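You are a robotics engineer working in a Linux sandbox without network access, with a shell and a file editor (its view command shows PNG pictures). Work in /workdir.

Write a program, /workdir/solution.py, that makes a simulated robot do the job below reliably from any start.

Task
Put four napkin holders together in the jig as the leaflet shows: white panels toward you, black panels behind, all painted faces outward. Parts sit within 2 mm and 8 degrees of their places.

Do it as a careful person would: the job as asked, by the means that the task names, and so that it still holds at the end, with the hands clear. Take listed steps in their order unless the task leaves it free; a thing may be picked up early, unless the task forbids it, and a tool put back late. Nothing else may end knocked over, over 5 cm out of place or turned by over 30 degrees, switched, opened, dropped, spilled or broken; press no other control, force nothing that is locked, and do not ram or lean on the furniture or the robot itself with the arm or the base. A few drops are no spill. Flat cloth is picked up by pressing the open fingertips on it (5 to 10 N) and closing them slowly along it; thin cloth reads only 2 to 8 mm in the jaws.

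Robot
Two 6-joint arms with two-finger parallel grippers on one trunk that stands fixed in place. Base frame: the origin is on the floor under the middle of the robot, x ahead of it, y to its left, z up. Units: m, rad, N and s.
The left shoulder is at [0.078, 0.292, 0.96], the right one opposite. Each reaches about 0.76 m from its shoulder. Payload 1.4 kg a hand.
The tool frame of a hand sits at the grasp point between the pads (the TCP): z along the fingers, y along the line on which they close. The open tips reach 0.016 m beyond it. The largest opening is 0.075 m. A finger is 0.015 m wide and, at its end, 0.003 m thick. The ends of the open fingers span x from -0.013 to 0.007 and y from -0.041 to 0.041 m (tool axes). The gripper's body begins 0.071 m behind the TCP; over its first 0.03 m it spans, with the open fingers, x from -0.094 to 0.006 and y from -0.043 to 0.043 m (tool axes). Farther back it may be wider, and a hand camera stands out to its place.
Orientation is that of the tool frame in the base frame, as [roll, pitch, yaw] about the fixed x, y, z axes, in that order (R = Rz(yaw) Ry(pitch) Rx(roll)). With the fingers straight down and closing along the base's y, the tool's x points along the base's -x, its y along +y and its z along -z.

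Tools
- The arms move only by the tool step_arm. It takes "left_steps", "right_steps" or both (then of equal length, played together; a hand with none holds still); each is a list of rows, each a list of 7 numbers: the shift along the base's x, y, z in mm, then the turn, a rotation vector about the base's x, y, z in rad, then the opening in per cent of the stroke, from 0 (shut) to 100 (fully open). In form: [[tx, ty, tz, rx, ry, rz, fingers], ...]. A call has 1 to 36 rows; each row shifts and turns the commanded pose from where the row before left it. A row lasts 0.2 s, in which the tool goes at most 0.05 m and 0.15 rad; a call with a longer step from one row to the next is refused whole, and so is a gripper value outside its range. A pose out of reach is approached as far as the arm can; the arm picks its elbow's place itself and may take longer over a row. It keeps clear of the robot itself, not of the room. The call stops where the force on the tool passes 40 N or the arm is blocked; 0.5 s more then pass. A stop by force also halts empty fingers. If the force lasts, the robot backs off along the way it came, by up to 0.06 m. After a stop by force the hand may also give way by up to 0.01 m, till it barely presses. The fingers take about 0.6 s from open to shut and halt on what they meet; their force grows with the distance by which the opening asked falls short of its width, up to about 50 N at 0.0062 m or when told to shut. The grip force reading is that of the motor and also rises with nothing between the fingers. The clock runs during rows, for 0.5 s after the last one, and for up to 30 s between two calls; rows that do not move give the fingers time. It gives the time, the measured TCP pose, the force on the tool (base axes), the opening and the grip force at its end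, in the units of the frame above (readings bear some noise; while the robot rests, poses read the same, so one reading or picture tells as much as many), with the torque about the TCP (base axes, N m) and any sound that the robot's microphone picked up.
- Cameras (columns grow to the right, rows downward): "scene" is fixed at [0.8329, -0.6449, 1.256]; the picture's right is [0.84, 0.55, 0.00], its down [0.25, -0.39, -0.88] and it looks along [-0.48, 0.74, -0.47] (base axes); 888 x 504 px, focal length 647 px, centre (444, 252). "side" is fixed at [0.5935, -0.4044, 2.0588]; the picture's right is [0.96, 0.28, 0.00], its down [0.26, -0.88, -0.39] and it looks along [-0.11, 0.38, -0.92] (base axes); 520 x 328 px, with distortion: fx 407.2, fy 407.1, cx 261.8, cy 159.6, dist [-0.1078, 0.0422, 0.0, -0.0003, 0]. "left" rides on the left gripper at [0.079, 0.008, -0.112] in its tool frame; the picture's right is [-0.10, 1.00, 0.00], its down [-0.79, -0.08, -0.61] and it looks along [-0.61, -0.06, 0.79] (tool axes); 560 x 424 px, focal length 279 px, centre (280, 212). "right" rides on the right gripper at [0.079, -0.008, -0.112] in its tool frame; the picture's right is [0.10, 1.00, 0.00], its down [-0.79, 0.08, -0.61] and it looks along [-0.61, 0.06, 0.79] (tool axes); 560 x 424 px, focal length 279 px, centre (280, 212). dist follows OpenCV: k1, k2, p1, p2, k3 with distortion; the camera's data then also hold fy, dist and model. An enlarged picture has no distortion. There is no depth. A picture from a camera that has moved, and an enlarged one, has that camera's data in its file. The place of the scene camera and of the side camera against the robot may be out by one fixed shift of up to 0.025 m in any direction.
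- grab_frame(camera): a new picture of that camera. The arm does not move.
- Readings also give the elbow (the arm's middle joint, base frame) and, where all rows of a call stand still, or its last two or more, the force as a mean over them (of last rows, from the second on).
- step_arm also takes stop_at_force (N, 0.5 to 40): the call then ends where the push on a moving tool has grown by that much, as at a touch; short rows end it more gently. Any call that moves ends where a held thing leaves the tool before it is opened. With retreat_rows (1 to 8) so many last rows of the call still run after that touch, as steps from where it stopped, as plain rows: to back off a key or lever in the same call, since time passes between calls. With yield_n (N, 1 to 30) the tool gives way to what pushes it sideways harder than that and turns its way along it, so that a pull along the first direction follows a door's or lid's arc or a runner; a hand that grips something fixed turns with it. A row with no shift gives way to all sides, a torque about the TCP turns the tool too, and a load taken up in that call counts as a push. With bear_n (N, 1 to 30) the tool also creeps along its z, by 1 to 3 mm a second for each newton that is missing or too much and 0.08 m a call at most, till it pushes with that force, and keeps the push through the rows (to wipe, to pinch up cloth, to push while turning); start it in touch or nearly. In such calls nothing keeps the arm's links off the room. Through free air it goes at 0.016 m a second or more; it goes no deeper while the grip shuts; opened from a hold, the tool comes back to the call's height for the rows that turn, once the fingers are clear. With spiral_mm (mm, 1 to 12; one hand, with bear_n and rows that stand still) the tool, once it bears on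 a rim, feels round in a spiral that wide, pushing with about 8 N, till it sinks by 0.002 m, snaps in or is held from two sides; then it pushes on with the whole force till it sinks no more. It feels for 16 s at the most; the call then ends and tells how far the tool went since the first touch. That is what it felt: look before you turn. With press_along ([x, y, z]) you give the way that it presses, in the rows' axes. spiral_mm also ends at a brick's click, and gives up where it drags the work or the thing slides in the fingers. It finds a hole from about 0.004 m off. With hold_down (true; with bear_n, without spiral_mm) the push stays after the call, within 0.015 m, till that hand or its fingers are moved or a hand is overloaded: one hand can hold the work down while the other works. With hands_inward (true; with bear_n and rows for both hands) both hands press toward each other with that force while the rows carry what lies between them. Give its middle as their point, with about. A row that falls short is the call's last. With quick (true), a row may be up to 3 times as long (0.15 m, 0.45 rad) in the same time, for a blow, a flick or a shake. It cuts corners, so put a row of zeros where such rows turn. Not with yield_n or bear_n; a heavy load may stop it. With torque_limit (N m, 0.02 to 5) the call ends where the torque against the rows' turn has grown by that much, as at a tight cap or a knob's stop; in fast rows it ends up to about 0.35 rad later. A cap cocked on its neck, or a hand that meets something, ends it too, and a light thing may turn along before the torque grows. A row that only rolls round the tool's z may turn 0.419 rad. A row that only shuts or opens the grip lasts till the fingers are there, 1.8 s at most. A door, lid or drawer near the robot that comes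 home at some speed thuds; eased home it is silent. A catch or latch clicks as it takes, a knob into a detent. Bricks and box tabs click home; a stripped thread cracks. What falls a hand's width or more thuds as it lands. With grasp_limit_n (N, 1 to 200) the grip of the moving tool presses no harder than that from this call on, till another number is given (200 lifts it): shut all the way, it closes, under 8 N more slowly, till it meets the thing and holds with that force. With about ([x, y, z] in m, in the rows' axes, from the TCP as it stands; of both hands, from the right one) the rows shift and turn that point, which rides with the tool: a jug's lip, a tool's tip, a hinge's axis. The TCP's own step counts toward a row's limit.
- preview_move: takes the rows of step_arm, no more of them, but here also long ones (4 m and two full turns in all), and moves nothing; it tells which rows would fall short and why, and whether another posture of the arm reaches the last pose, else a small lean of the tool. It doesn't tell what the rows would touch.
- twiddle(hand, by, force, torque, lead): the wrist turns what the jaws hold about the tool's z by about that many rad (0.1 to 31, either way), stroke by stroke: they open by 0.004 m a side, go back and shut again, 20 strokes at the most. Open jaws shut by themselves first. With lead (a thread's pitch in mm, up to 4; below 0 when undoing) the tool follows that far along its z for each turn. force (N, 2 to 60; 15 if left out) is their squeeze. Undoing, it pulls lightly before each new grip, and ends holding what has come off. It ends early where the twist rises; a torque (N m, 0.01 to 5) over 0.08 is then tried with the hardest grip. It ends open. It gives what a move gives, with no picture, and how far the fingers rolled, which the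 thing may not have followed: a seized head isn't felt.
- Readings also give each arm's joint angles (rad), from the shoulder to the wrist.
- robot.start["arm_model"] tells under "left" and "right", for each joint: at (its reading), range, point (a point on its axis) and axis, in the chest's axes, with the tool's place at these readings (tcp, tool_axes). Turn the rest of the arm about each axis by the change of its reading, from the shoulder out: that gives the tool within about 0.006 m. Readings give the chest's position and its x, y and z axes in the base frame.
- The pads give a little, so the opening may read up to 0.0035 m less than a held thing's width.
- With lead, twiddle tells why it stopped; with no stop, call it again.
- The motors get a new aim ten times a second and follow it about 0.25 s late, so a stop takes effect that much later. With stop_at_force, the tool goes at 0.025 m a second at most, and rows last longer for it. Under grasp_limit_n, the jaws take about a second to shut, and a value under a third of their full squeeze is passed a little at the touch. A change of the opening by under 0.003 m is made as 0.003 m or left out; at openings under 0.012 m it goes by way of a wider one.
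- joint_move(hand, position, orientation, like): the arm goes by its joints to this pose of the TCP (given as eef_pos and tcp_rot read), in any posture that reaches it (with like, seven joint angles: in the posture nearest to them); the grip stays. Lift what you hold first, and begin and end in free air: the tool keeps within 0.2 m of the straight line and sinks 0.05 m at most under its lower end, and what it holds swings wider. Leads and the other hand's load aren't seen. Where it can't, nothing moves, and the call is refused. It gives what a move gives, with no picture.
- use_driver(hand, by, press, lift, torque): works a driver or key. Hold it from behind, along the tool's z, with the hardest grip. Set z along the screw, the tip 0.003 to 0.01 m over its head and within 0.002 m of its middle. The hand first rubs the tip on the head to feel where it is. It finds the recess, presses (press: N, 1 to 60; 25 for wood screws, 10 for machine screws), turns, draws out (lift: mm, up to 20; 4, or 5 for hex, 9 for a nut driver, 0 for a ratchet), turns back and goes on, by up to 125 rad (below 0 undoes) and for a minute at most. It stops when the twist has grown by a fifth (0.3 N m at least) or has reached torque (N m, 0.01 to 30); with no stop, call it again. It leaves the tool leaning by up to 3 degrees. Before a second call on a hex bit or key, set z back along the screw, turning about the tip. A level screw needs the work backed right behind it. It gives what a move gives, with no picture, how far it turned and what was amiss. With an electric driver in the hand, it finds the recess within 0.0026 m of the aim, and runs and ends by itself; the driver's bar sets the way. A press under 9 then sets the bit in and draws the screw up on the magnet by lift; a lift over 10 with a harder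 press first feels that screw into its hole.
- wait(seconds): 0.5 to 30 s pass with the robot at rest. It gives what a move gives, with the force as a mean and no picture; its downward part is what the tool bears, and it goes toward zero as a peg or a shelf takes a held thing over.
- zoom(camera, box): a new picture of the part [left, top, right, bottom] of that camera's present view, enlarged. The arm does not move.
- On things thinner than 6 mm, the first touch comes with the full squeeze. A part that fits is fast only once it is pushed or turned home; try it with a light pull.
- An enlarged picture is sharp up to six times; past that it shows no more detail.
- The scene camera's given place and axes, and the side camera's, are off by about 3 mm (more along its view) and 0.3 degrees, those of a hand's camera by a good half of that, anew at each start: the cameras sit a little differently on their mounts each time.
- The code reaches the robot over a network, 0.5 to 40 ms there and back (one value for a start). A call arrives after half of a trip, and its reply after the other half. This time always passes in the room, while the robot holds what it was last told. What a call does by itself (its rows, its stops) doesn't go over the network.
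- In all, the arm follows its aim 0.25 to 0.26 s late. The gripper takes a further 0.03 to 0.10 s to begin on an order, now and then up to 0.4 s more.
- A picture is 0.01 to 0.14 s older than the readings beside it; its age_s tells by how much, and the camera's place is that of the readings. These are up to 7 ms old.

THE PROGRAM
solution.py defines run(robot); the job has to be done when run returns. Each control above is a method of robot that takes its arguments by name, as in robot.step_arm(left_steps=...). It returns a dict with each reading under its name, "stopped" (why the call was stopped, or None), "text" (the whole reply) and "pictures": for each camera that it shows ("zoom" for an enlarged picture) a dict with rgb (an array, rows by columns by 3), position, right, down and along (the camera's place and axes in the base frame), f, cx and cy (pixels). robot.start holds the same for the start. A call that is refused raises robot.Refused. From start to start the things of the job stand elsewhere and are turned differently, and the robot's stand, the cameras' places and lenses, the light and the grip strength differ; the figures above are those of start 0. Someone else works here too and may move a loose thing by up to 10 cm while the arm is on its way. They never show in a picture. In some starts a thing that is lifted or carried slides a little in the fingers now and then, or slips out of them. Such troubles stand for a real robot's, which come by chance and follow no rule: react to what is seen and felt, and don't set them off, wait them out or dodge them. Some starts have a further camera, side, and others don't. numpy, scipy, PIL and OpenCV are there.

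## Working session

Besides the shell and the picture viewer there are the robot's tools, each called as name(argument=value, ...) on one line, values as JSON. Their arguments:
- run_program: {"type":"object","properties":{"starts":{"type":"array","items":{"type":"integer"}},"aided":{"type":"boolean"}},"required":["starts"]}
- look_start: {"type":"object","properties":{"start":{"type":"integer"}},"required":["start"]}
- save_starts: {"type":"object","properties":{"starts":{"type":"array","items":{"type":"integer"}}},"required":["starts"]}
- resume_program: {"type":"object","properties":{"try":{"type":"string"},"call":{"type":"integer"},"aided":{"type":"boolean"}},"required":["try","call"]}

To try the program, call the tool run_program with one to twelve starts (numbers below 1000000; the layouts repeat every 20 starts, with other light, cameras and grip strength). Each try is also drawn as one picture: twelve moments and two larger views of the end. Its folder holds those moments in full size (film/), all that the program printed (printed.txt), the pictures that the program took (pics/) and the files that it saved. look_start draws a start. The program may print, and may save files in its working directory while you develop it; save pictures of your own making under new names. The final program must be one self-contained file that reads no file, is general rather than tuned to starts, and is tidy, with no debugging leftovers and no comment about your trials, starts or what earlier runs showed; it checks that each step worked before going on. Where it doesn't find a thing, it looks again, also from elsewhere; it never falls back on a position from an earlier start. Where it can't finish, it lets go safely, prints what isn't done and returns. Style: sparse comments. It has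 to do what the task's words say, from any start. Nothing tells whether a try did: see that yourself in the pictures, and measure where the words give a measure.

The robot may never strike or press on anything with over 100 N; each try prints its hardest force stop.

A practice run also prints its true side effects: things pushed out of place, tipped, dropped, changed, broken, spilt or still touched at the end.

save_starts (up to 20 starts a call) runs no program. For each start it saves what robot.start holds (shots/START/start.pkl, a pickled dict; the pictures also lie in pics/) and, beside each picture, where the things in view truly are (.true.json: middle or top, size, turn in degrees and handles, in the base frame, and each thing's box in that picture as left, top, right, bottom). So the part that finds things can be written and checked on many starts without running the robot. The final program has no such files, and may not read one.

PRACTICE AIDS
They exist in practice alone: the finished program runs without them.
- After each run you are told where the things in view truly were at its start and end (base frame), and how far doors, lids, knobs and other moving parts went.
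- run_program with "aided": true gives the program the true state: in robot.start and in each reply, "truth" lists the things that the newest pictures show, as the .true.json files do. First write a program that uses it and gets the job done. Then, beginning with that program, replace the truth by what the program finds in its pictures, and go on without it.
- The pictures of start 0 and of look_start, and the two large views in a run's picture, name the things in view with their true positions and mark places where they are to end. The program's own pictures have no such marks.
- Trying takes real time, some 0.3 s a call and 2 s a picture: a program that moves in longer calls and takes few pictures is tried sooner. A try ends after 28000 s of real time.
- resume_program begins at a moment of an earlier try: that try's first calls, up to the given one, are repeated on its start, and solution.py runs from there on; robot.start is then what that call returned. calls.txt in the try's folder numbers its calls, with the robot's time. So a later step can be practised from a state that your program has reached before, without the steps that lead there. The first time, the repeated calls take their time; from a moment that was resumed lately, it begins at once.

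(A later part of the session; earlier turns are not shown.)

run_program(starts=[180,181,182,183,184,185,186,187,188,189])

```text
start 180: the program ran to its end; ended at 1279 s after 687 calls; force stops 0; side effects: none; picture: runs/047_start180/film.png
truly, at the start (base frame, m): white panel middle [0.257, 0.228, 0.783], turned -45.0 degrees; white panel middle [0.291, 0.262, 0.783], turned -45.0 degrees; white panel middle [0.325, 0.296, 0.783], turned -45.0 degrees; white panel middle [0.358, 0.33, 0.783], turned -45.0 degrees; white base middle [0.36, 0.429, 0.743], turned 169.0 degrees; white base middle [0.436, 0.22, 0.759], turned -88.0 degrees; black panel middle [0.582, -0.097, 0.783], turned -45.0 degrees; black panel middle [0.616, -0.063, 0.783], turned -45.0 degrees; black panel middle [0.649, -0.029, 0.783], turned -45.0 degrees; black panel middle [0.683, 0.005, 0.783], turned -45.0 degrees; white base middle [0.533, 0.041, 0.759], turned 179.0 degrees; white base middle [0.547, -0.182, 0.743], turned -30.0 degrees
truly, at the end (base frame, m): white panel middle [0.442, 0.18, 0.789], turned -45.0 degrees; white panel middle [0.534, 0.089, 0.789], turned -45.0 degrees; white panel middle [0.379, 0.115, 0.789], turned -45.0 degrees; white panel middle [0.47, 0.025, 0.789], turned -45.0 degrees; white base middle [0.457, 0.194, 0.755], turned 135.0 degrees; white base middle [0.393, 0.129, 0.755], turned -45.0 degrees; black panel middle [0.498, 0.053, 0.789], turned 135.0 degrees; black panel middle [0.408, 0.143, 0.789], turned 135.0 degrees; black panel middle [0.562, 0.118, 0.789], turned 135.0 degrees; black panel middle [0.472, 0.209, 0.789], turned 135.0 degrees; white base middle [0.484, 0.039, 0.755], turned 135.0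 degrees; white base middle [0.548, 0.104, 0.755], turned -45.0 degrees
DONE
cpu 110 setbacks: ['c311 the black part is not to be made out in the hand']

start 181: the program ran to its end; ended at 1004 s after 631 calls; force stops 0; side effects: none; picture: runs/047_start181/film.png
truly, at the start (base frame, m): white panel middle [0.393, -0.07, 0.783], turned -90.0 degrees; white panel middle [0.441, -0.07, 0.783], turned -90.0 degrees; white panel middle [0.489, -0.07, 0.783], turned -90.0 degrees; white panel middle [0.537, -0.07, 0.783], turned -90.0 degrees; white base middle [0.411, -0.213, 0.759], turned 137.0 degrees; white base middle [0.588, -0.099, 0.743], turned 98.0 degrees; black panel middle [0.392, -0.53, 0.783], turned -90.0 degrees; black panel middle [0.44, -0.53, 0.783], turned -90.0 degrees; black panel middle [0.488, -0.53, 0.783], turned -90.0 degrees; black panel middle [0.536, -0.53, 0.783], turned -90.0 degrees; white base middle [0.311, -0.54, 0.743], turned -110.0 degrees; white base middle [0.512, -0.364, 0.759], turned -156.0 degrees
truly, at the end (base frame, m): white panel middle [0.491, -0.237, 0.789], turned -90.0 degrees; white panel middle [0.491, -0.364, 0.789], turned -90.0 degrees; white panel middle [0.398, -0.235, 0.789], turned -90.0 degrees; white panel middle [0.399, -0.364, 0.789], turned -90.0 degrees; white base middle [0.419, -0.364, 0.755], turned 90.0 degrees; white base middle [0.511, -0.237, 0.755], turned 90.0 degrees; black panel middle [0.44, -0.364, 0.789], turned 90.0 degrees; black panel middle [0.439, -0.235, 0.789], turned 90.0 degrees; black panel middle [0.532, -0.364, 0.789], turned 90.0 degrees; black panel middle [0.531, -0.237, 0.789], turned 90.0 degrees; white base middle [0.511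, -0.364, 0.755], turned -90.0 degrees; white base middle [0.418, -0.235, 0.755], turned -90.0 degrees
DONE
cpu 108 setbacks: []

start 182: the program ran to its end; ended at 1644 s after 839 calls; force stops 4, the hardest at 40 N; side effects: none; picture: runs/047_start182/film.png
truly, at the start (base frame, m): white panel middle [0.257, 0.158, 0.783], turned -45.0 degrees; white panel middle [0.291, 0.192, 0.783], turned -45.0 degrees; white panel middle [0.324, 0.226, 0.783], turned -45.0 degrees; white panel middle [0.358, 0.26, 0.783], turned -45.0 degrees; white base middle [0.437, 0.162, 0.759], turned -116.0 degrees; white base middle [0.354, 0.347, 0.743], turned -23.0 degrees; black panel middle [0.582, -0.168, 0.783], turned -45.0 degrees; black panel middle [0.616, -0.134, 0.783], turned -45.0 degrees; black panel middle [0.65, -0.1, 0.783], turned -45.0 degrees; black panel middle [0.683, -0.066, 0.783], turned -45.0 degrees; white base middle [0.559, -0.26, 0.743], turned -125.0 degrees; white base middle [0.72, -0.305, 0.756], turned -87.0 degrees; leaflet middle [0.688, 0.185, 0.873], turned -52.0 degrees
truly, at the end (base frame, m): white panel middle [0.444, 0.109, 0.789], turned -45.0 degrees; white panel middle [0.534, 0.019, 0.789], turned -45.0 degrees; white panel middle [0.379, 0.045, 0.789], turned -45.0 degrees; white panel middle [0.469, -0.047, 0.789], turned -45.0 degrees; white base middle [0.392, 0.059, 0.755], turned 135.0 degrees; white base middle [0.458, 0.124, 0.755], turned -44.0 degrees; black panel middle [0.407, 0.074, 0.789], turned 135.0 degrees; black panel middle [0.498, -0.018, 0.789], turned 135.0 degrees; black panel middle [0.563, 0.048, 0.789], turned 135.0 degrees; black panel middle [0.472, 0.139,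 0.789], turned 136.0 degrees; white base middle [0.483, -0.032, 0.755], turned 135.0 degrees; white base middle [0.548, 0.033, 0.755], turned 135.0 degrees
DONE
cpu 218 setbacks: ['c191 the right arm was stopped on its way: stopped in row 2 (righ', 'c200 a base part is no longer where it was', 'c608 no free way for the left arm']

start 183: the program ran to its end; ended at 7326 s after 1691 calls; force stops 0; side effects: none; picture: runs/047_start183/film.png
truly, at the start (base frame, m): white panel middle [0.257, 0.158, 0.783], turned -45.0 degrees; white panel middle [0.291, 0.192, 0.783], turned -45.0 degrees; white panel middle [0.324, 0.226, 0.783], turned -45.0 degrees; white panel middle [0.358, 0.26, 0.783], turned -45.0 degrees; white base middle [0.307, 0.026, 0.753], turned 76.0 degrees; white base middle [0.284, 0.385, 0.751], turned 110.0 degrees; black panel middle [0.582, -0.168, 0.783], turned -45.0 degrees; black panel middle [0.616, -0.134, 0.783], turned -45.0 degrees; black panel middle [0.65, -0.1, 0.783], turned -45.0 degrees; black panel middle [0.683, -0.066, 0.783], turned -45.0 degrees; white base middle [0.472, -0.026, 0.759], turned 69.0 degrees; white base middle [0.495, -0.203, 0.743], turned 119.0 degrees; leaflet middle [0.663, 0.278, 0.873], turned -29.0 degrees
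truly, at the end (base frame, m): white panel middle [0.439, 0.107, 0.791], turned -45.0 degrees; white panel middle [0.529, 0.005, 0.758], turned -45.0 degrees; white panel middle [0.324, 0.226, 0.783], turned -45.0 degrees; white panel middle [0.358, 0.26, 0.783], turned -45.0 degrees; white base middle [0.457, 0.124, 0.755], turned 135.0 degrees; white base middle [0.537, 0.056, 0.781], turned -50.0 degrees; black panel middle [0.582, -0.168, 0.783], turned -45.0 degrees; black panel middle [0.496, -0.02, 0.789], turned 135.0 degrees; black panel middle [0.565, 0.078, 0.758], turned 128.0 degrees; black panel middle [0.47, 0.137, 0.789], turned 135.0 degrees; white base middle [0.392, 0.058, 0.755], turned 135.0 degrees; white base middle [0.483, -0.032, 0.755], turned -45.0 degrees
GAVE UP a white part is not to be found
cpu 2858 setbacks: ['c504 a black part is no longer where it was', 'c566 the left hand has no view of it', 'c571 the left arm is held back', 'c620 a black part is no longer where it was', 'c653 a black part is no longer where it was', 'c747 a white part is no longer where it was', 'c797 a black part is not to be found', 'c833 a black part is not to be found', 'c878 a black part is no longer where it was', 'c943 the left arm is held back', 'c963 the left hand did not get the white part', 'c967 a white part is no longer where it was', 'c1052 a white part is no longer where it was', 'c1101 a white part is not to be found', 'c1160 a white part is not to be found', 'c1215 a white part is not to be found', 'c1257 a white part is not to be found', 'c1303 a white part is not to be found', 'c1355 a white part is not to be found', 'c1414 a white part is not to be found', 'c1473 a white part is not to be found', 'c1529 a white part is not to be found', 'c1580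 a white part is not to be found', 'c1632 a white part is not to be found', 'c1690 a white part is not to be found']

start 184: the program ran to its end; ended at 1525 s after 848 calls; force stops 0; side effects: none; picture: runs/047_start184/film.png
truly, at the start (base frame, m): white panel middle [0.257, 0.158, 0.783], turned -45.0 degrees; white panel middle [0.291, 0.192, 0.783], turned -45.0 degrees; white panel middle [0.325, 0.226, 0.783], turned -45.0 degrees; white panel middle [0.358, 0.26, 0.783], turned -45.0 degrees; white base middle [0.375, 0.072, 0.759], turned -50.0 degrees; white base middle [0.315, 0.405, 0.743], turned -137.0 degrees; black panel middle [0.582, -0.168, 0.783], turned -45.0 degrees; black panel middle [0.616, -0.134, 0.783], turned -45.0 degrees; black panel middle [0.649, -0.1, 0.783], turned -45.0 degrees; black panel middle [0.683, -0.066, 0.783], turned -45.0 degrees; white base middle [0.505, -0.035, 0.758], turned 169.0 degrees; white base middle [0.549, -0.263, 0.743], turned 103.0 degrees; leaflet middle [0.704, 0.226, 0.873], turned -55.0 degrees
truly, at the end (base frame, m): white panel middle [0.443, 0.111, 0.789], turned -45.0 degrees; white panel middle [0.535, 0.019, 0.789], turned -45.0 degrees; white panel middle [0.378, 0.043, 0.789], turned -45.0 degrees; white panel middle [0.469, -0.047, 0.789], turned -45.0 degrees; white base middle [0.392, 0.058, 0.755], turned -45.0 degrees; white base middle [0.457, 0.124, 0.755], turned 135.0 degrees; black panel middle [0.498, -0.019, 0.789], turned 135.0 degrees; black panel middle [0.407, 0.072, 0.789], turned 135.0 degrees; black panel middle [0.563, 0.047, 0.789], turned 135.0 degrees; black panel middle [0.472, 0.139, 0.789], turned 135.0 degrees; white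 base middle [0.483, -0.033, 0.755], turned 135.0 degrees; white base middle [0.548, 0.033, 0.755], turned 135.0 degrees
DONE
cpu 147 setbacks: ['c131 a base part is no longer where it was', 'c425 the white part is not to be made out in the hand', 'c777 a black part is no longer where it was']

start 185: the program ran to its end; ended at 1311 s after 752 calls; force stops 0; side effects: none; picture: runs/047_start185/film.png
truly, at the start (base frame, m): white panel middle [0.221, 0.193, 0.783], turned -45.0 degrees; white panel middle [0.255, 0.227, 0.783], turned -45.0 degrees; white panel middle [0.289, 0.261, 0.783], turned -45.0 degrees; white panel middle [0.323, 0.295, 0.783], turned -45.0 degrees; white base middle [0.314, 0.396, 0.743], turned 119.0 degrees; white base middle [0.202, 0.379, 0.758], turned -46.0 degrees; black panel middle [0.546, -0.132, 0.783], turned -45.0 degrees; black panel middle [0.58, -0.098, 0.783], turned -45.0 degrees; black panel middle [0.614, -0.064, 0.783], turned -45.0 degrees; black panel middle [0.648, -0.031, 0.783], turned -45.0 degrees; white base middle [0.483, 0.052, 0.759], turned 167.0 degrees; white base middle [0.501, -0.219, 0.743], turned 51.0 degrees; leaflet middle [0.694, 0.184, 0.873], turned -55.0 degrees
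truly, at the end (base frame, m): white panel middle [0.343, 0.081, 0.789], turned -45.0 degrees; white panel middle [0.408, 0.145, 0.789], turned -45.0 degrees; white panel middle [0.498, 0.055, 0.789], turned -45.0 degrees; white panel middle [0.433, -0.011, 0.789], turned -45.0 degrees; white base middle [0.357, 0.095, 0.755], turned 135.0 degrees; white base middle [0.512, 0.069, 0.755], turned -45.0 degrees; black panel middle [0.461, 0.018, 0.789], turned 135.0 degrees; black panel middle [0.372, 0.109, 0.789], turned 135.0 degrees; black panel middle [0.527, 0.084, 0.789], turned 135.0 degrees; black panel middle [0.437, 0.173, 0.789], turned 135.0 degrees; white base middle [0.422, 0.159, 0.755], turned 135.0 degrees; white base middle [0.447, 0.003, 0.755], turned -45.0 degrees
DONE
cpu 118 setbacks: []

start 186: the program ran to its end; ended at 1456 s after 805 calls; force stops 0; side effects: none; picture: runs/047_start186/film.png
truly, at the start (base frame, m): white panel middle [0.257, 0.158, 0.783], turned -45.0 degrees; white panel middle [0.291, 0.192, 0.783], turned -45.0 degrees; white panel middle [0.325, 0.226, 0.783], turned -45.0 degrees; white panel middle [0.358, 0.26, 0.783], turned -45.0 degrees; white base middle [0.277, 0.419, 0.743], turned 151.0 degrees; white base middle [0.238, 0.344, 0.758], turned -47.0 degrees; black panel middle [0.582, -0.168, 0.783], turned -45.0 degrees; black panel middle [0.616, -0.134, 0.783], turned -45.0 degrees; black panel middle [0.649, -0.1, 0.783], turned -45.0 degrees; black panel middle [0.683, -0.066, 0.783], turned -45.0 degrees; white base middle [0.667, -0.25, 0.756], turned 142.0 degrees; white base middle [0.487, -0.169, 0.743], turned -145.0 degrees; leaflet middle [0.567, 0.269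, 0.873], turned -51.0 degrees
truly, at the end (base frame, m): white panel middle [0.443, 0.109, 0.789], turned -45.0 degrees; white panel middle [0.534, 0.018, 0.789], turned -45.0 degrees; white panel middle [0.379, 0.045, 0.789], turned -45.0 degrees; white panel middle [0.469, -0.047, 0.789], turned -45.0 degrees; white base middle [0.393, 0.059, 0.755], turned 135.0 degrees; white base middle [0.457, 0.123, 0.755], turned -45.0 degrees; black panel middle [0.407, 0.073, 0.789], turned 135.0 degrees; black panel middle [0.498, -0.018, 0.789], turned 135.0 degrees; black panel middle [0.563, 0.047, 0.789], turned 135.0 degrees; black panel middle [0.472, 0.138, 0.789], turned 135.0 degrees; white base middle [0.548, 0.032, 0.755], turned 135.0 degrees; white base middle [0.483, -0.032, 0.755], turned 135.0 degrees; leaflet middle [0.567, 0.269, 0.873], turned -51.0 degrees
DONE
cpu 131 setbacks: ['c107 the left arm is held back', 'c121 the left arm is held back', 'c134 the left arm is held back', 'c140 the left arm is held back']

start 187: the program ran to its end; ended at 1492 s after 906 calls; force stops 0; side effects: none; picture: runs/047_start187/film.png
truly, at the start (base frame, m): white panel middle [0.393, -0.07, 0.783], turned -90.0 degrees; white panel middle [0.441, -0.07, 0.783], turned -90.0 degrees; white panel middle [0.489, -0.07, 0.783], turned -90.0 degrees; white panel middle [0.537, -0.07, 0.783], turned -90.0 degrees; white base middle [0.602, 0.063, 0.743], turned -111.0 degrees; white base middle [0.511, 0.075, 0.758], turned -92.0 degrees; black panel middle [0.392, -0.53, 0.783], turned -90.0 degrees; black panel middle [0.44, -0.53, 0.783], turned -90.0 degrees; black panel middle [0.488, -0.53, 0.783], turned -90.0 degrees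; black panel middle [0.536, -0.53, 0.783], turned -90.0 degrees; white base middle [0.415, -0.758, 0.751], turned -91.0 degrees; white base middle [0.59, -0.693, 0.751], turned -169.0 degrees
truly, at the end (base frame, m): white panel middle [0.491, -0.235, 0.789], turned -90.0 degrees; white panel middle [0.49, -0.363, 0.789], turned -90.0 degrees; white panel middle [0.399, -0.235, 0.789], turned -90.0 degrees; white panel middle [0.399, -0.364, 0.789], turned -89.0 degrees; white base middle [0.51, -0.364, 0.755], turned 90.0 degrees; white base middle [0.419, -0.235, 0.755], turned -90.0 degrees; black panel middle [0.44, -0.364, 0.789], turned 91.0 degrees; black panel middle [0.439, -0.235, 0.789], turned 90.0 degrees; black panel middle [0.531, -0.364, 0.789], turned 90.0 degrees; black panel middle [0.531, -0.236, 0.789], turned 90.0 degrees; white base middle [0.511, -0.236, 0.755], turned 90.0 degrees; white base middle [0.419, -0.364, 0.755], turned 90.0 degrees
DONE
cpu 179 setbacks: ['c251 a base part is no longer where it was', 'c263 a base part is no longer where it was', 'c552 a white part is no longer where it was']

start 188: the program ran to its end; ended at 1577 s after 832 calls; force stops 0; side effects: none; picture: runs/047_start188/film.png
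truly, at the start (base frame, m): white panel middle [0.221, 0.193, 0.783], turned -45.0 degrees; white panel middle [0.255, 0.227, 0.783], turned -45.0 degrees; white panel middle [0.289, 0.261, 0.783], turned -45.0 degrees; white panel middle [0.323, 0.295, 0.783], turned -45.0 degrees; white base middle [0.307, 0.067, 0.757], turned -162.0 degrees; white base middle [0.303, 0.396, 0.743], turned -46.0 degrees; black panel middle [0.546, -0.133, 0.783], turned -45.0 degrees; black panel middle [0.58, -0.099, 0.783], turned -45.0 degrees; black panel middle [0.614, -0.065, 0.783], turned -45.0 degrees; black panel middle [0.648, -0.031, 0.783], turned -45.0 degrees; white base middle [0.443, 0.033, 0.759], turned 170.0 degrees; white base middle [0.731, -0.106, 0.757], turned -145.0 degrees; leaflet middle [0.591, 0.261, 0.873], turned -50.0 degrees
truly, at the end (base frame, m): white panel middle [0.344, 0.08, 0.789], turned -45.0 degrees; white panel middle [0.408, 0.145, 0.789], turned -45.0 degrees; white panel middle [0.499, 0.054, 0.789], turned -45.0 degrees; white panel middle [0.434, -0.011, 0.789], turned -45.0 degrees; white base middle [0.358, 0.094, 0.755], turned 135.0 degrees; white base middle [0.448, 0.003, 0.755], turned -45.0 degrees; black panel middle [0.462, 0.018, 0.789], turned 135.0 degrees; black panel middle [0.372, 0.109, 0.789], turned 135.0 degrees; black panel middle [0.527, 0.084, 0.789], turned 135.0 degrees; black panel middle [0.437, 0.173, 0.789], turned 135.0 degrees; white base middle [0.422, 0.159, 0.755], turned 135.0 degrees; white base middle [0.513, 0.069, 0.755], turned 135.0 degrees; leaflet middle [0.591, 0.261, 0.873], turned -50.0 degrees
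DONE
cpu 151 setbacks: ['c614 the white part lies badly in the hand', 'c683 the white part lies badly in the hand', 'c740 the white part is not to be made out in the hand']

start 189: the program ran to its end; ended at 2236 s after 1056 calls; force stops 0; side effects: none; picture: runs/047_start189/film.png
truly, at the start (base frame, m): white panel middle [0.257, 0.158, 0.783], turned -45.0 degrees; white panel middle [0.291, 0.192, 0.783], turned -45.0 degrees; white panel middle [0.325, 0.226, 0.783], turned -45.0 degrees; white panel middle [0.358, 0.26, 0.783], turned -45.0 degrees; white base middle [0.329, 0.384, 0.743], turned -72.0 degrees; white base middle [0.397, 0.09, 0.759], turned 140.0 degrees; black panel middle [0.582, -0.168, 0.783], turned -45.0 degrees; black panel middle [0.616, -0.134, 0.783], turned -45.0 degrees; black panel middle [0.649, -0.1, 0.783], turned -45.0 degrees; black panel middle [0.683, -0.066, 0.783], turned -45.0 degrees; white base middle [0.598, -0.015, 0.759], turned -125.0 degrees; white base middle [0.44, -0.157, 0.743], turned 51.0 degrees; leaflet middle [0.668, 0.261, 0.873], turned -48.0 degrees
truly, at the end (base frame, m): white panel middle [0.444, 0.109, 0.789], turned -45.0 degrees; white panel middle [0.534, 0.018, 0.789], turned -45.0 degrees; white panel middle [0.378, 0.044, 0.789], turned -45.0 degrees; white panel middle [0.469, -0.047, 0.789], turned -45.0 degrees; white base middle [0.458, 0.123, 0.755], turned -45.0 degrees; white base middle [0.392, 0.058, 0.755], turned 135.0 degrees; black panel middle [0.407, 0.073, 0.789], turned 135.0 degrees; black panel middle [0.498, -0.018, 0.789], turned 135.0 degrees; black panel middle [0.563, 0.047, 0.789], turned 135.0 degrees; black panel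 middle [0.472, 0.138, 0.789], turned 135.0 degrees; white base middle [0.548, 0.032, 0.755], turned 135.0 degrees; white base middle [0.483, -0.032, 0.755], turned 135.0 degrees
DONE
cpu 287 setbacks: ['c177 a base part is no longer where it was', 'c639 the left hand has no view of it', 'c644 the left hand has no view of it', 'c681 the left hand has no view of it', 'c686 the left hand has no view of it', 'c730 the left hand has no view of it', 'c734 the left hand has no view of it', 'c774 the left hand has no view of it', 'c779 the left hand has no view of it', 'c818 the left hand has no view of it']
```

```bash
cd /workdir && cat dev/lg.sh && dev/lg.sh runs/047_start183 "CHOOSE|HOLD|INSERT|HAND_OVER|FINAL|SETBACK|STOP|RIGHT|GRIP|LAND|DRAG|STROKE" 400 1110 200
```

```text
#!/bin/bash
# dev/lg.sh run pattern [from_call to_call] [width]
sed -e 's/  */ /g' -e 's/\[ /[/g' -e 's/ \]/]/g' -e 's/np.float64//g' $1/log.txt | awk -v a=${3:-0} -v b=${4:-99999} '{c=substr($2,2)+0; if(c>=a&&c<=b)print}' | grep -E "$2" | cut -c1-${5:-160}
 757.4 c417 LAND [-0.27 -0.03 -0.03 0.21 0.31 -0.13]
 763.3 c422 FINAL err [-0. -0.25 0.43 4.53 0.14 -0.04]
 763.3 c422 RIGHT white
 778.5 c436 CHOOSE black [230. -24. 11.5 0. 0. 0.] [(166.4), (89.1)] ('right', array([0., 0., 57., 0., 120., 0.]), array([41.08]))
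 805.7 c451 GRIP err [0.74 0.2 0.62 -0.13 0.1 -0.15]
 811.0 c454 HOLD right [0.67 0. 57.7 0. 120.09 -0.] [inf inf]
 811.0 c454 HAND_OVER right 
 848.1 c469 HOLD left [-13.61 0. 10.05 -58.15 -0. -170.35] [inf inf]
 848.1 c469 HAND_OVER left 
 908.9 c490 HOLD right [-26.41 0. 56.81 161.38 -0. -79.72] [inf 0.92]
 908.9 c490 INSERT right black
 951.7 c504 SETBACK a black part is no longer where it was
1031.8 c522 HOLD right [-26.75 -0.71 57.82 -159.95 3.1 80.57] [inf inf]
1031.8 c522 HAND_OVER right 
1091.1 c541 HOLD left [-37.68 0. 10.61 142.77 -0. 109.62] [inf inf]
1091.1 c541 HAND_OVER left 
1139.0 c559 HOLD right [-27.21 0. 57.51 161.24 -0. -80.01] [inf 0.92]
1139.0 c559 INSERT right black
1165.3 c566 SETBACK the left hand has no view of it
1165.3 c566 HOLD right [-27.21 0. 57.51 161.24 -0. -80.01] [inf 0.92]
1165.3 c566 INSERT right black
1181.7 c571 SETBACK the left arm is held back
1181.7 c571 HOLD right [-27.21 0. 57.51 161.24 -0. -80.01] [inf 0.92]
1181.7 c571 HAND_OVER right 
1228.3 c588 HOLD left [-38.47 0. 10.54 -142.77 0. -109.61] [inf inf]
1228.3 c588 HAND_OVER left 
1277.6 c607 HOLD right [-25.4 0. 57.08 161.57 -0. -79.35] [inf 0.95]
1277.6 c607 INSERT right black
1330.8 c620 SETBACK a black part is no longer where it was
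1420.5 c640 HOLD right [-23.87 -0.84 54.37 -160.77 2.19 79.46] [inf 2.07]
1420.5 c640 INSERT right black
1461.3 c653 SETBACK a black part is no longer where it was
1609.2 c680 HOLD right [-24.19 -0.84 54.73 -160.81 2.25 79.43] [inf]
1609.2 c680 HAND_OVER right 
1649.8 c697 HOLD left [-38.16 0. 11.34 142.79 0. 109.6] [inf]
1649.8 c697 HAND_OVER left 
1705.8 c718 HOLD right [24.19 0. 11.27 -0. -44.85 -0.] [inf]
1705.8 c718 HAND_OVER right 
1750.5 c735 HOLD left [-0.47 0. 56.81 -170.53 0. 57.62] [0.34]
1750.5 c735 INSERT left black
1791.3 c747 SETBACK a white part is no longer where it was
2084.1 c797 SETBACK a black part is not to be found
2340.7 c833 SETBACK a black part is not to be found
2460.0 c853 HOLD left [-0.34 -0.43 55.56 -164.41 0.53 72.91] [0.2 0.15]
2460.0 c853 INSERT left black
2500.8 c873 LAND [0.05 0.06 0.11 0.05 -0.19 0.03]
2506.7 c878 FINAL err [-0.02 0.24 -0.1 0.15 0. 0.02]
2506.7 c878 SETBACK a black part is no longer where it was
2802.0 c924 CHOOSE white [56.05 100.9 42.07 -13.32 -101.76 128.12] [(42.9), (47.7), (-127.7)] ('left', array([12.61, -13.57, 34.5 , -83.21, -40.58, 40.58]), array([42.2]))
2849.1 c943 SETBACK the left arm is held back
2850.9 c944 CHOOSE white [54.78 98.54 44.61 -12.74 -105.47 124.83] [(42.9), (47.7), (-127.9)] ('left', array([5.41, -14.46, 34.5 , -84.81, -35.56, 35.56]), array([42.2]))
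2863.9 c961 GRIP err [-0.35 -1.55 1.81 2.38 -0.56 0.08]
2867.4 c963 SETBACK the left hand did not get the white part
2869.2 c964 CHOOSE white [52.97 100.34 34.34 -11.11 -93.02 134.56] [(43.5), (47.5), (-127.5)] ('left', array([13.64, -12.48, 34.5 , -81.38, -45.58, 45.58]), array([42.47]))
2873.4 c967 SETBACK a white part is no longer where it was
2882.6 c971 CHOOSE white [44.99 67.7 19.74 -92.2 15.69 -15.14] [(4.5), (8.6), (-8.9)] ('left', array([-4.07, -15.15, 34.5 , 37.09, 104.74, 104.74]), array([44.31]))
2899.4 c986 GRIP err [-0.13 1.27 -0.05 0.12 -0.03 0.13]
2904.1 c990 HOLD left [-4.65 -15.17 34.39 37.09 104.77 104.46] [inf]
2904.1 c990 HAND_OVER left 
2936.9 c1005 HOLD right [38.27 0. 25.27 127.67 -0. -126.89] [inf]
2936.9 c1005 HAND_OVER right 
2987.6 c1023 HOLD left [-25.58 0. 57.37 -0. 142.35 -0.] [0.2]
2987.6 c1023 INSERT left white
3031.3 c1047 LAND [1.06 0.58 -0.23 -0.04 0.01 0.19]
3037.4 c1052 SETBACK a white part is no longer where it was
3328.8 c1101 SETBACK a white part is not to be found
```

View /workdir/runs/047_start183/film.png

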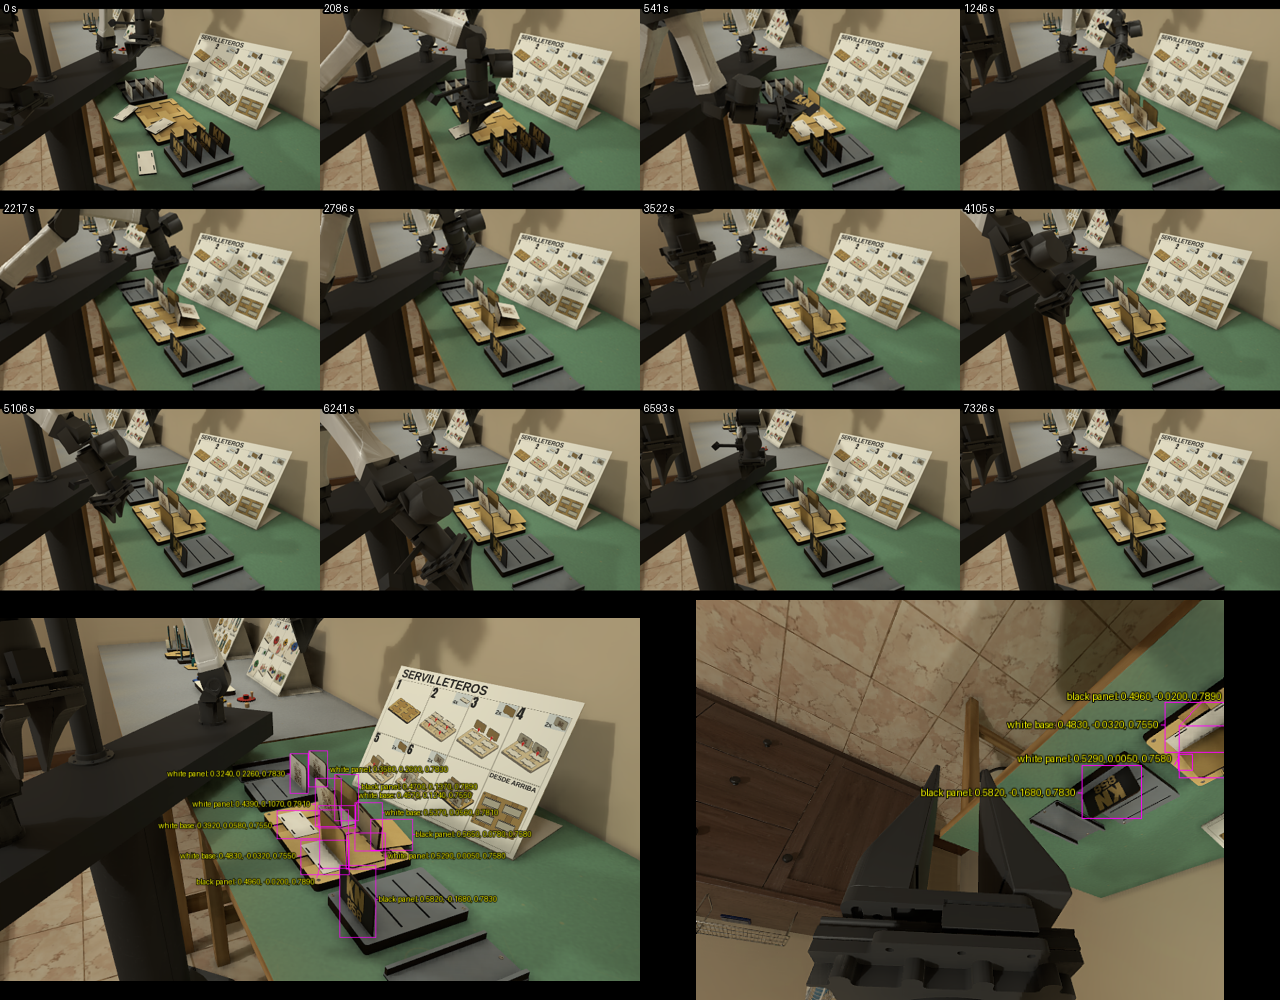

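```bash
cd /workdir && dev/lg.sh runs/047_start183 "." 488 524 190 | head -90
```

```text
 905.7 c488 r 3 cmd [0. 0. 0. 0. 0. 0.] got [-0.5 -0. 1.3 -0.1 0.1 0.] F [1. 0. -1.] open 3.0 e1.29/1.53 
 907.0 c489 l 3 cmd [0. 0. 0. 0. 0. 0.] got [-0.1 0.1 0.7 -0.1 -0.4 0.] F [-0. 0. 1.] open 24.0 e2.38/2.62 
 908.9 c490 l 7 cmd [-46.8 17.2 -1.2 -0.3 -0.2 0.] got [-45.8 17.9 -2.6 0.2 0.3 0.1] F [0. -1. -0.] open 24.0 e2.49/2.73 
 908.9 c490 HOLD right [-26.41 0. 56.81 161.38 -0. -79.72] [inf 0.92]
 908.9 c490 CHECKPOINT
 908.9 c490 INSERT right black
 911.3 c491 l 7 cmd [-39.5 9.2 -35.3 -19.1 11.1 5.9] got [-38.5 11. -33.7 -19. 11.7 5.7] F [0. -0. -2.] open 24.0 e2.57/2.81 
 924.1 c493 l 59 cmd [-213.6 87.5 106. -19.6 73.9 46.1] got [-197.7 103.4 99.6 -6.3 74.4 47.5] F [1. 1. 1.] open 24.0 e1.50/1.74 
 934.3 c495 r 45 cmd [152.4 41.4 -42.3 -12.3 -126.6 19.9] got [159. 31.4 -36.4 -16.5 -124.8 27.6] F [0. -1. 0.] open 3.0 e0.48/0.72 
 935.2 c496 r 2 cmd [0.9 -1. -0.3 -0.2 -0.6 0.] got [0.3 -2.3 -2.2 -0.7 -0.8 0.1] F [-0. 3. 0.] open 3.0 e0.50/0.74 
 935.2 c497 cam r497 0.95 131 [-0.1 -0.28 -1.76 -0.15 -0.03 -0.09] o377
 936.9 c498 r 5 cmd [0.6 3. -61.3 0.7 0.2 0.1] got [1.8 2.8 -59.5 0.8 -0. -0.1] F [-2. 6. 1.] open 3.0 e0.69/0.94 
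 950.7 c500 l 43 cmd [276. -159.9 -99.6 -14.2 -41. 21.4] got [267.2 -174.8 -92.8 -20. -37.5 23.3] F [1. 0. 2.] open 24.0 e2.10/2.34 
 951.7 c501 l 2 cmd [2.1 -0.2 0.3 0.2 -0.3 0.3] got [1.9 -1.2 0.1 0. -0.4 0.4] F [1. 1. 1.] open 24.0 e2.11/2.35 
 951.7 c502 cam l502 0.95 402 [0.17 0.35 -0.52 0.2 -0.04 0.02] o378
 951.7 c503 cam r503z 0.87 193 [-1.57 0.38 -0.75 0.18 -0.18 0.08] o379
 951.7 c504 cam l504z 0.96 171 [-0.26 -0.12 0.02 0.07 -0.06 -0.11] o380
 951.7 c504 fit base ['r503z', 'l504z'] 0.97 287 moved [-0.12 -0.05 -0. 0. -0. 0.03] at [64.58 -46.26 17.5 0. -0. 0.05] o381 o382
 951.7 c504 fit black ['r503z', 'l504z'] 0.92 276 moved [-1.18 -1.83 -0.6 -0.11 0.88 2.17] at [63.39 -27.07 47.43 -0.77 0.17 -177.75] o383 o384
 951.7 c504 LOOK err [-1.17 -0.81 29.93 0.1 0.5 2.2]
 951.7 c504 fit white ['r503z', 'l504z'] 0.76 113 moved [0.65 -0.25 -0.41 -0.25 0.06 0.11] at [65.2 25.52 17.06 -0.13 0.04 0.19] o385 o386
 951.7 c504 VERIFY white back right True [0.66 0.19 -0.41 -0.15 0.05 0.11]
 951.7 c504 fit white ['r503z', 'l504z'] 0.00 0 moved [0. 0. 0. 0. 0. 0.] at [-63.39 25.61 17.29 0.44 -0.04 -0.07] o387 o388
 951.7 c504 VERIFY white back left None [-0.07 0.29 -0.15 0.41 -0.03 0.07]
 951.7 c504 fit black ['r503z', 'l504z'] 0.28 18 moved [-0.05 0.01 -0.22 0.44 -0.1 0.06] at [64.19 65.6 17.18 -0.18 0.47 -179.91] o389 o390
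 951.7 c504 VERIFY black back right False [-0.25 0.25 -0.09 -0.16 0.22 -0.06]
 951.7 c504 SETBACK a black part is no longer where it was
 951.7 c505 cam s505 0.92 441 [14.42 -29.65 -10.15 -0.2 0.26 -1.93] o391
 966.4 c507 r 60 cmd [87.2 -415.1 194.4 -10.2 39.8 22.1] got [66.7 -414.8 196.4 -11.9 40.6 25.] F [2. 2. 1.] open 3.0 e1.49/1.73 
 973.0 c508 l 30 cmd [52.3 178.7 -53.5 -19.3 20.5 40.3] got [59.4 183.3 -58. -20.3 21. 39.9] F [-4. -1. -0.] open 24.0 e1.28/1.52 
 973.0 c509 cam l509 0.92 240 [0.68 -1.59 0.97 -0.05 -0.08 -0.15] o392
 973.0 c509 fit black ['l509'] 0.42 36 moved [14.31 -2. 1.38 -1.24 17.4 0.01] at [-214.15 20.45 21.93 -90.49 13.69 13.7] o393
 973.0 c509 fit black ['l509'] 0.51 20 moved [0.27 -0.5 -0.24 0.31 0.69 -0.7] at [-213.88 19.95 21.69 -90.01 14.72 13.73] o394
 973.0 c509 fit black ['l509'] 0.65 35 moved [14.2 -1.8 0.97 3.84 19.22 -0.82] at [-214.26 89.65 21.52 18.88 -120.39 112.51] o395
 973.0 c509 fit black ['l509'] 0.42 13 moved [0.33 -0.7 -0.41 -0.61 -0.1 -0.2] at [-213.93 88.95 21.11 18.46 -119.77 113.05] o396
 983.9 c511 l 41 cmd [-330.3 -18.6 153.4 15.8 19.9 -71.1] got [-330.8 -5.7 149.4 20.4 19.5 -70.] F [2. 1. 1.] open 24.0 e1.50/1.74 
 995.2 c513 r 49 cmd [-431.9 296.1 -180.3 44.2 37.1 107.5] got [-412.1 315.7 -188. 52.6 44.9 97.4] F [1. -1. 1.] open 3.0 e1.54/1.77 
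 996.1 c514 r 2 cmd [-0.6 -1.6 0.9 -0.4 0.6 0.6] got [-0.4 0.4 0.5 0.3 0.2 0.5] F [1. -1. 0.] open 3.0 e1.53/1.77 
 996.1 c515 cam r515 0.88 242 [1.76 -1.15 -1.91 -0.14 -0.84 -0.3] o397
 996.1 c515 fit black ['r515'] 0.00 0 moved [0. 0. 0. -0. 0. 0.] at [-563.48 -232.55 1.55 -90. 0. -0.] o398
 996.1 c515 fit black ['r515'] 0.00 0 moved [0. 0. 0. -0. -0. 0.] at [-563.48 -232.55 1.55 -90. -0. -0.] o399
 996.1 c515 fit black ['r515'] 0.00 0 moved [0. 0. 0. -0. 0. -0.] at [-563.48 -163.55 1.55 -0. -127.28 127.28] o400
 996.1 c515 fit black ['r515'] 0.00 0 moved [0. 0. 0. -0. 0. 0.] at [-563.48 -163.55 1.55 -0. -127.28 127.28] o401
 996.1 c515 fit black ['r515'] 0.00 0 moved [0. 0. 0. 0. -0. 0.] at [-545.57 -148.28 1.55 -69.28 -69.28 69.28] o402
 996.1 c515 fit black ['r515'] 0.00 0 moved [0. 0. 0. -0. 0. 0.] at [-545.57 -148.28 1.55 -69.28 -69.28 69.28] o403
 996.1 c515 fit black ['r515'] 0.00 0 moved [0. 0. 0. 0. 0. 0.] at [-614.57 -148.28 1.55 -69.28 69.28 -69.28] o404
 996.1 c515 fit black ['r515'] 0.00 0 moved [0. 0. 0. -0. 0. -0.] at [-614.57 -148.28 1.55 -69.28 69.28 -69.28] o405
 996.1 c515 fit black ['r515'] 0.00 0 moved [0. 0. 0. -0. -0. 0.] at [-478.7 -213.88 1.55 -89. -15.69 15.69] o406
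 996.1 c515 fit black ['r515'] 0.00 0 moved [0. 0. 0. 0. 0. -0.] at [-478.7 -213.88 1.55 -89. -15.69 15.69] o407
 996.1 c515 fit black ['r515'] 0.00 0 moved [0.01 0. 0. -0. 0.02 0.] at [-502.28 -149.04 1.55 -20.55 116.41 -116.41] o408
 996.1 c515 fit black ['r515'] 0.00 0 moved [0.11 0.04 -0.34 -0.22 1.18 0.07] at [-502.18 -149. 1.21 -21.93 116.85 -116.87] o409
 996.1 c515 fit black ['r515'] 0.00 0 moved [0. 0. 0. -0. 0. 0.] at [-561.63 0.25 1.55 -20.53 -116.4 116.4] o410
 996.1 c515 fit black ['r515'] 0.00 0 moved [-0.26 0.13 1.41 -2.44 -4.46 -0.03] at [-561.89 0.38 2.96 -25.95 -116.58 120.] o411
 996.1 c515 fit black ['r515'] 0.04 1 moved [5.48 -3.73 1.58 4.51 -7.4 0.2] at [-579.75 -68.32 3.13 -83.18 10.24 -20.35] o412
 996.1 c515 fit black ['r515'] 0.05 1 moved [-0.01 -0.03 0.03 0.03 -0.05 -0.] at [-579.77 -68.35 3.16 -83.15 10.2 -20.39] o413
 996.1 c515 fit black ['r515'] 0.00 0 moved [0. 0. 0. -0. 0. 0.] at [-545.57 -78.62 1.55 -69.28 -69.28 69.28] o414
 996.1 c515 fit black ['r515'] 0.00 0 moved [0. 0. 0. 0. -0. -0.] at [-545.57 -78.62 1.55 -69.28 -69.28 69.28] o415
 996.1 c515 fit black ['r515'] 0.00 0 moved [0. 0. 0. 0. -0. 0.] at [-614.57 -78.62 1.55 -69.28 69.28 -69.28] o416
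 996.1 c515 fit black ['r515'] 0.00 0 moved [0. 0. 0. 0. -0. 0.] at [-614.57 -78.62 1.55 -69.28 69.28 -69.28] o417
1013.1 c517 r 49 cmd [431.1 -298.4 179.6 -44.6 -36.8 -107.7] got [408.3 -319.3 190.9 -52.2 -43.1 -97.8] F [1. 0. 1.] open 3.0 e1.50/1.74 
1014.0 c518 r 2 cmd [1.4 3.1 -1.2 -1.4 -0.7 0.4] got [0.9 2.1 -1.2 -1.4 -0.2 0.3] F [-2. -1. -2.] open 3.0 e1.50/1.74 
1030.9 c520 l 52 cmd [408.3 -92.3 -151.9 12. -24.6 43.7] got [405.5 -110.4 -148.6 2.8 -24.9 44.] F [-1. 0. 1.] open 24.0 e1.17/1.41 
1031.8 c521 l 2 cmd [0.8 0.1 -1.6 0.2 0.1 0.7] got [0.9 -0.5 -3.1 0.1 -0.1 0.8] F [-4. 0. -0.] open 24.0 e1.17/1.41 
1031.8 c522 cam l522 0.96 207 [-0.71 0.86 -0.37 -0.08 -0.01 -0.02] o418
1031.8 c522 fit black ['l522'] 0.27 8 moved [0.4 -2.29 -1.68 -0.21 0.06 -0.01] at [102.22 186.2 -0.13 89.79 0.04 -0.06] o419
1031.8 c522 fit black ['l522'] 0.27 8 moved [-0.01 -0.03 -0.05 -0.05 -0.02 -0.] at [102.2 186.18 -0.18 89.74 0.03 -0.05] o420
1031.8 c522 fit black ['l522'] 0.00 0 moved [1.58 -1.71 0.89 0.33 -1.44 -2.08] at [103.4 117.78 2.44 0.7 125.15 125.88] o421
1031.8 c522 fit black ['l522'] 0.00 0 moved [0.18 -0.06 0.02 -0. -0.39 -0.63] at [103.58 117.73 2.46 0.96 124.65 125.36] o422
1031.8 c522 fit black ['l522'] 0.37 10 moved [0.13 -2.28 -1.65 -0.11 0.07 -0.01] at [58.13 186.22 -0.1 89.89 0.05 -0.07] o423
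1031.8 c522 fit black ['l522'] 0.37 10 moved [-0. -0.03 -0.04 -0.02 -0. 0.] at [58.13 186.19 -0.14 89.87 0.05 -0.06] o424
1031.8 c522 fit black ['l522'] 0.12 2 moved [-0. 0.01 0.01 0.15 0.08 -0.01] at [58. 119.51 1.56 -0.1 -127.09 -127.41] o425
1031.8 c522 fit black ['l522'] 0.12 2 moved [-0. -0. -0. -0. 0.01 -0.] at [58. 119.51 1.56 -0.11 -127.09 -127.4] o426
1031.8 c522 fit black ['l509', 'r515', 'l522'] 0.24 21 moved [-0.2 -1.81 -2.78 -5.04 -1.18 0.63] at [72.51 155.78 25.77 -79.18 59.62 -109.17] o427 o428 o429
1031.8 c522 fit black ['l509', 'r515', 'l522'] 0.24 21 moved [-0.01 -0.06 -0.1 -0.25 -0.08 0.05] at [72.49 155.72 25.68 -79.24 59.33 -109.37] o430 o431 o432
1031.8 c522 CAND [72.49 155.72 25.68 -79.24 59.33 -109.37] 0.24 21 -1.4
1031.8 c522 fit black ['l509', 'r515', 'l522'] 0.28 20 moved [-0.13 0.01 -0.01 -5.01 -1.08 0.65] at [138.15 137.87 37.07 -103.48 -40.83 75.2] o433 o434 o435
1031.8 c522 fit black ['l509', 'r515', 'l522'] 0.28 20 moved [-0.02 0.02 0.03 -0.03 -0.05 0.02] at [138.13 137.89 37.1 -103.54 -40.86 75.19] o436 o437 o438
1031.8 c522 CAND [138.13 137.89 37.1 -103.54 -40.86 75.19] 0.28 20 -0.2
1031.8 c522 fit black ['l509', 'r515', 'l522'] 0.31 33 moved [0.39 -1.08 -2.71 -4.1 0.36 -0.] at [36.06 106.58 58.39 -74.69 62.03 -114.26] o439 o440 o441
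1031.8 c522 fit black ['l509', 'r515', 'l522'] 0.31 32 moved [0.29 0.52 -0.33 -0.01 0.17 0.23] at [36.34 107.1 58.05 -74.96 61.9 -114.02] o442 o443 o444
1031.8 c522 CAND [36.34 107.1 58.05 -74.96 61.9 -114.02] 0.31 32 20.0
1031.8 c522 fit black ['l509', 'r515', 'l522'] 0.35 27 moved [0.4 0.11 -1.39 -4.33 -0.63 -1.47] at [99.14 83.38 73.42 -107.8 -36.6 68.06] o445 o446 o447
1031.8 c522 fit black ['l509', 'r515', 'l522'] 0.35 27 moved [-0.02 -0.03 0.03 -0.01 0.05 0.1] at [99.12 83.35 73.45 -107.76 -36.67 68.18] o448 o449 o450
1031.8 c522 CAND [99.12 83.35 73.45 -107.76 -36.67 68.18] 0.35 27 20.0
1031.8 c522 fit black ['l509', 'r515', 'l522'] 0.14 11 moved [-0.43 1.59 2.61 -8.96 -11.99 5.82] at [50.79 105.1 69.39 -76.59 50.66 -111.4] o451 o452 o453
1031.8 c522 fit black ['l509', 'r515', 'l522'] 0.14 11 moved [0. -0.01 -0.02 0.01 -0.12 0.08] at [50.79 105.09 69.36 -76.47 50.55 -111.4] o454 o455 o456
1031.8 c522 CAND [50.79 105.09 69.36 -76.47 50.55 -111.4] 0.14 11 20.0
1031.8 c522 fit black ['l509', 'r515', 'l522'] 0.20 15 moved [-7.09 -2.71 -6.99 6.71 -11.46 1.82] at [109.88 79.96 61.74 -96.91 -50.35 64.9] o457 o458 o459
1031.8 c522 fit black ['l509', 'r515', 'l522'] 0.24 14 moved [-0.37 -0.03 -0.25 0.31 -0.44 -0.06] at [109.5 79.93 61.49 -96.99 -50.7 64.34] o460 o461 o462
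1031.8 c522 CAND [109.5 79.93 61.49 -96.99 -50.7 64.34] 0.24 14 7.6
```

```bash
cd /workdir && cat dev/debug.py; sed -n 733,750p runs/047_start183/calls.txt | cut -c1-200
```

```text
# ---- dev only
import pickle, time, sys, traceback
np.set_printoptions(precision=2, suppress=True, linewidth=170)
U = np.repeat([1000, 1 / DEG], 3)
LOG = open("log.txt", "w"); CLOCK = [0, 0]; NPIC = [0]; DUMP = dict(fits=False)
SETBACKS = []
def log(*a):
    if a[0] == "SETBACK": SETBACKS.append("c%d %s" % (CLOCK[1], str(a[1])[:60]))
    print("%6.1f c%d" % tuple(CLOCK), *a, file=LOG, flush=True)
def six(T): return gap(np.eye(4), T) * U
def draw(view, targets, scene):
    im = np.clip(view.rgb[..., ::-1], 0, 255).astype(np.uint8).copy()
    e = Edges(view, targets, scene, 3, 7)
    if len(e.points):
        for p, a, b in zip(e.pixels, *e.peaks()):
            cv2.circle(im, tuple(np.rint(p * 16).astype(int)), 16, (255, 255, 0) if b > .3 and abs(a) < 1 else (0, 0, 255), -1, cv2.LINE_AA, 4)
    if view.covers:
        g = np.stack(np.meshgrid(np.arange(0, view.size[0], 4.), np.arange(0, view.size[1], 4.)), -1)
        for c in cv2.findContours((view.cast(g, view.covers)[2] >= 0).astype(np.uint8), cv2.RETR_LIST, cv2.CHAIN_APPROX_SIMPLE)[0]:
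            cv2.polylines(im, [(c * 4).astype(np.int32)], True, (255, 0, 255), 1)
    return im
def dump(view, targets, scene, tag=""):
    NPIC[0] += 1; cv2.imwrite("o%03d.jpg" % NPIC[0], draw(view, targets, scene)); return "o%03d" % NPIC[0]
_fit_camera, _fit_body, _note, _shoot = fit_camera, fit_body, Cell.note, Cell.shoot
def fit_camera(view, targets, scene, prior):
    views = [view]; T = view.T; r = _fit_camera(view, targets, scene, prior)
    log("  cam", views[0].name, "%.2f %d" % (r.share, r.count), gap(T, views[0].T) * U, dump(views[0], targets, scene) if DUMP["fits"] or r.share < .5 else ""); return r
def fit_body(views, body, scene, prior):
    T = body.T; r = _fit_body(views, body, scene, prior); sc = scene if body in scene else scene + [body]
    if hasattr(body, "kind"):
        with open("f%04d.pkl" % (NPIC[0] + 1), "wb") as f: _P(f).dump((views, [v.covers for v in views], body, T, scene, prior, r.share, r.count))
    log("  fit", getattr(body, "kind", "-"), [v.name for v in views], "%.2f %d" % (r.share, r.count), "moved", gap(T, body.T) * U, "at", six(body.T), *([dump(v, [body], sc) for v in views] if DUMP["fits"] else [])); return r
def note(self, reply):
    CLOCK[0] = reply["time_s"]; CLOCK[1] += 1; self.reply = reply
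    if reply["stopped"]: log("  STOP", reply["stopped"][:150])
    _note(self, reply)
def shoot(self, camera, box=None):
    CLOCK[1] += 1; v = _shoot(self, camera, box); v.name = camera[0] + str(CLOCK[1]) + ("z" if box is not None else ""); return v
Cell.note, Cell.shoot, View.name = note, shoot, "start"
_step = Arm.step
def step(self, rows, **o):
    T = self.tool if self.cell.rig else np.eye(4); rows = np.array(rows); r = _step(self, rows, **o); R = self.cell.rig.floor()[:3, :3] if self.cell.rig else np.eye(3); p = self.cell.reply
    log(" ", self.side[0], len(rows), "cmd", (np.kron(np.eye(2), R) @ rows.sum(0) * U).round(1), "got", (gap(T, self.tool if self.cell.rig else T) * U).round(1), "F", (R @ p[self.side + "_ft_force"]).round(), "open %.1f" % (self.opening * 1e3), "e%.2f/%.2f" % (self.q[2], p[self.side + "_joint angles"][3]), o or ""); return r
Arm.step = step
def _step2(self, rows, **o):
    r = step(self, rows, **o)
    if "bear_n" in o: log("  TEXT", self.cell.reply["text"].split("time_s")[0][:330].replace("\n", " "), "...", self.cell.reply["text"][-200:].replace("\n", " "))
    return r
Arm.step = _step2
class _P(pickle.Pickler):
    def persistent_id(self, o):
        if (isinstance(o, type) or o is _noview) and globals().get(o.__name__) is o and o.__module__ == View.__module__: return o.__name__
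        return "robot" if o is ROBOT[0] else None
    def reducer_override(self, o):
        if isinstance(o, View): return (_noview, ({k: v for k, v in o.__dict__.items() if k not in ("rgb", "covers")},))
        return NotImplemented
def _noview(d):
    v = View.__new__(View); v.__dict__.update(d); v.covers = []; v.rgb = np.zeros((v.size[1], v.size[0], 3), np.float32); return v
class _U(pickle.Unpickler):
    def persistent_load(self, k): return ROBOT[0] if k == "robot" else globals()[k]
ROBOT = [None]
def checkpoint(job):
    reply = job.cell.__dict__.pop("reply", None)
    with open("k%04d.pkl" % CLOCK[1], "wb") as f: _P(f).dump((job, list(CLOCK)))
    job.cell.reply = reply; log("CHECKPOINT")
def restore(text):
    import base64, io, zlib
    job, CLOCK[:] = _U(io.BytesIO(zlib.decompress(base64.b64decode(text)))).load(); job.cell.__dict__.setdefault("hints", 0 * job.cell.unseen)
    job.walls = [p for p in job.places if p.pocket]
    for p in job.places: p.__dict__.setdefault("rightings", 0)
    return job
def _wrap(cls, name):
    f = getattr(cls, name)
    def g(self, *a, **k):
        checkpoint(self); log(name.upper(), *[getattr(x, "side", getattr(x, "kind", "")) for x in a]); return f(self, *a, **k)
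    setattr(cls, name, g)
for _n in ("pick", "insert", "hand_over", "lay_down", "drag", "inspect", "right"):
    if hasattr(Job, _n): _wrap(Job, _n)
733 1747.2 s step_arm
734 1748.5 s step_arm
735 1750.5 s step_arm
736 1758.2 s step_arm
737 1764.3 s step_arm
738 1770.7 s step_arm
739 1778.0 s step_arm
740 1778.9 s step_arm
741 1778.9 s grab_frame
742 1780.6 s step_arm
743 1788.6 s step_arm
744 1791.3 s step_arm
745 1791.3 s grab_frame
746 1791.6 s zoom
747 1792.7 s zoom
748 1793.8 s grab_frame
749 1801.9 s step_arm
750 1803.2 s step_arm
```

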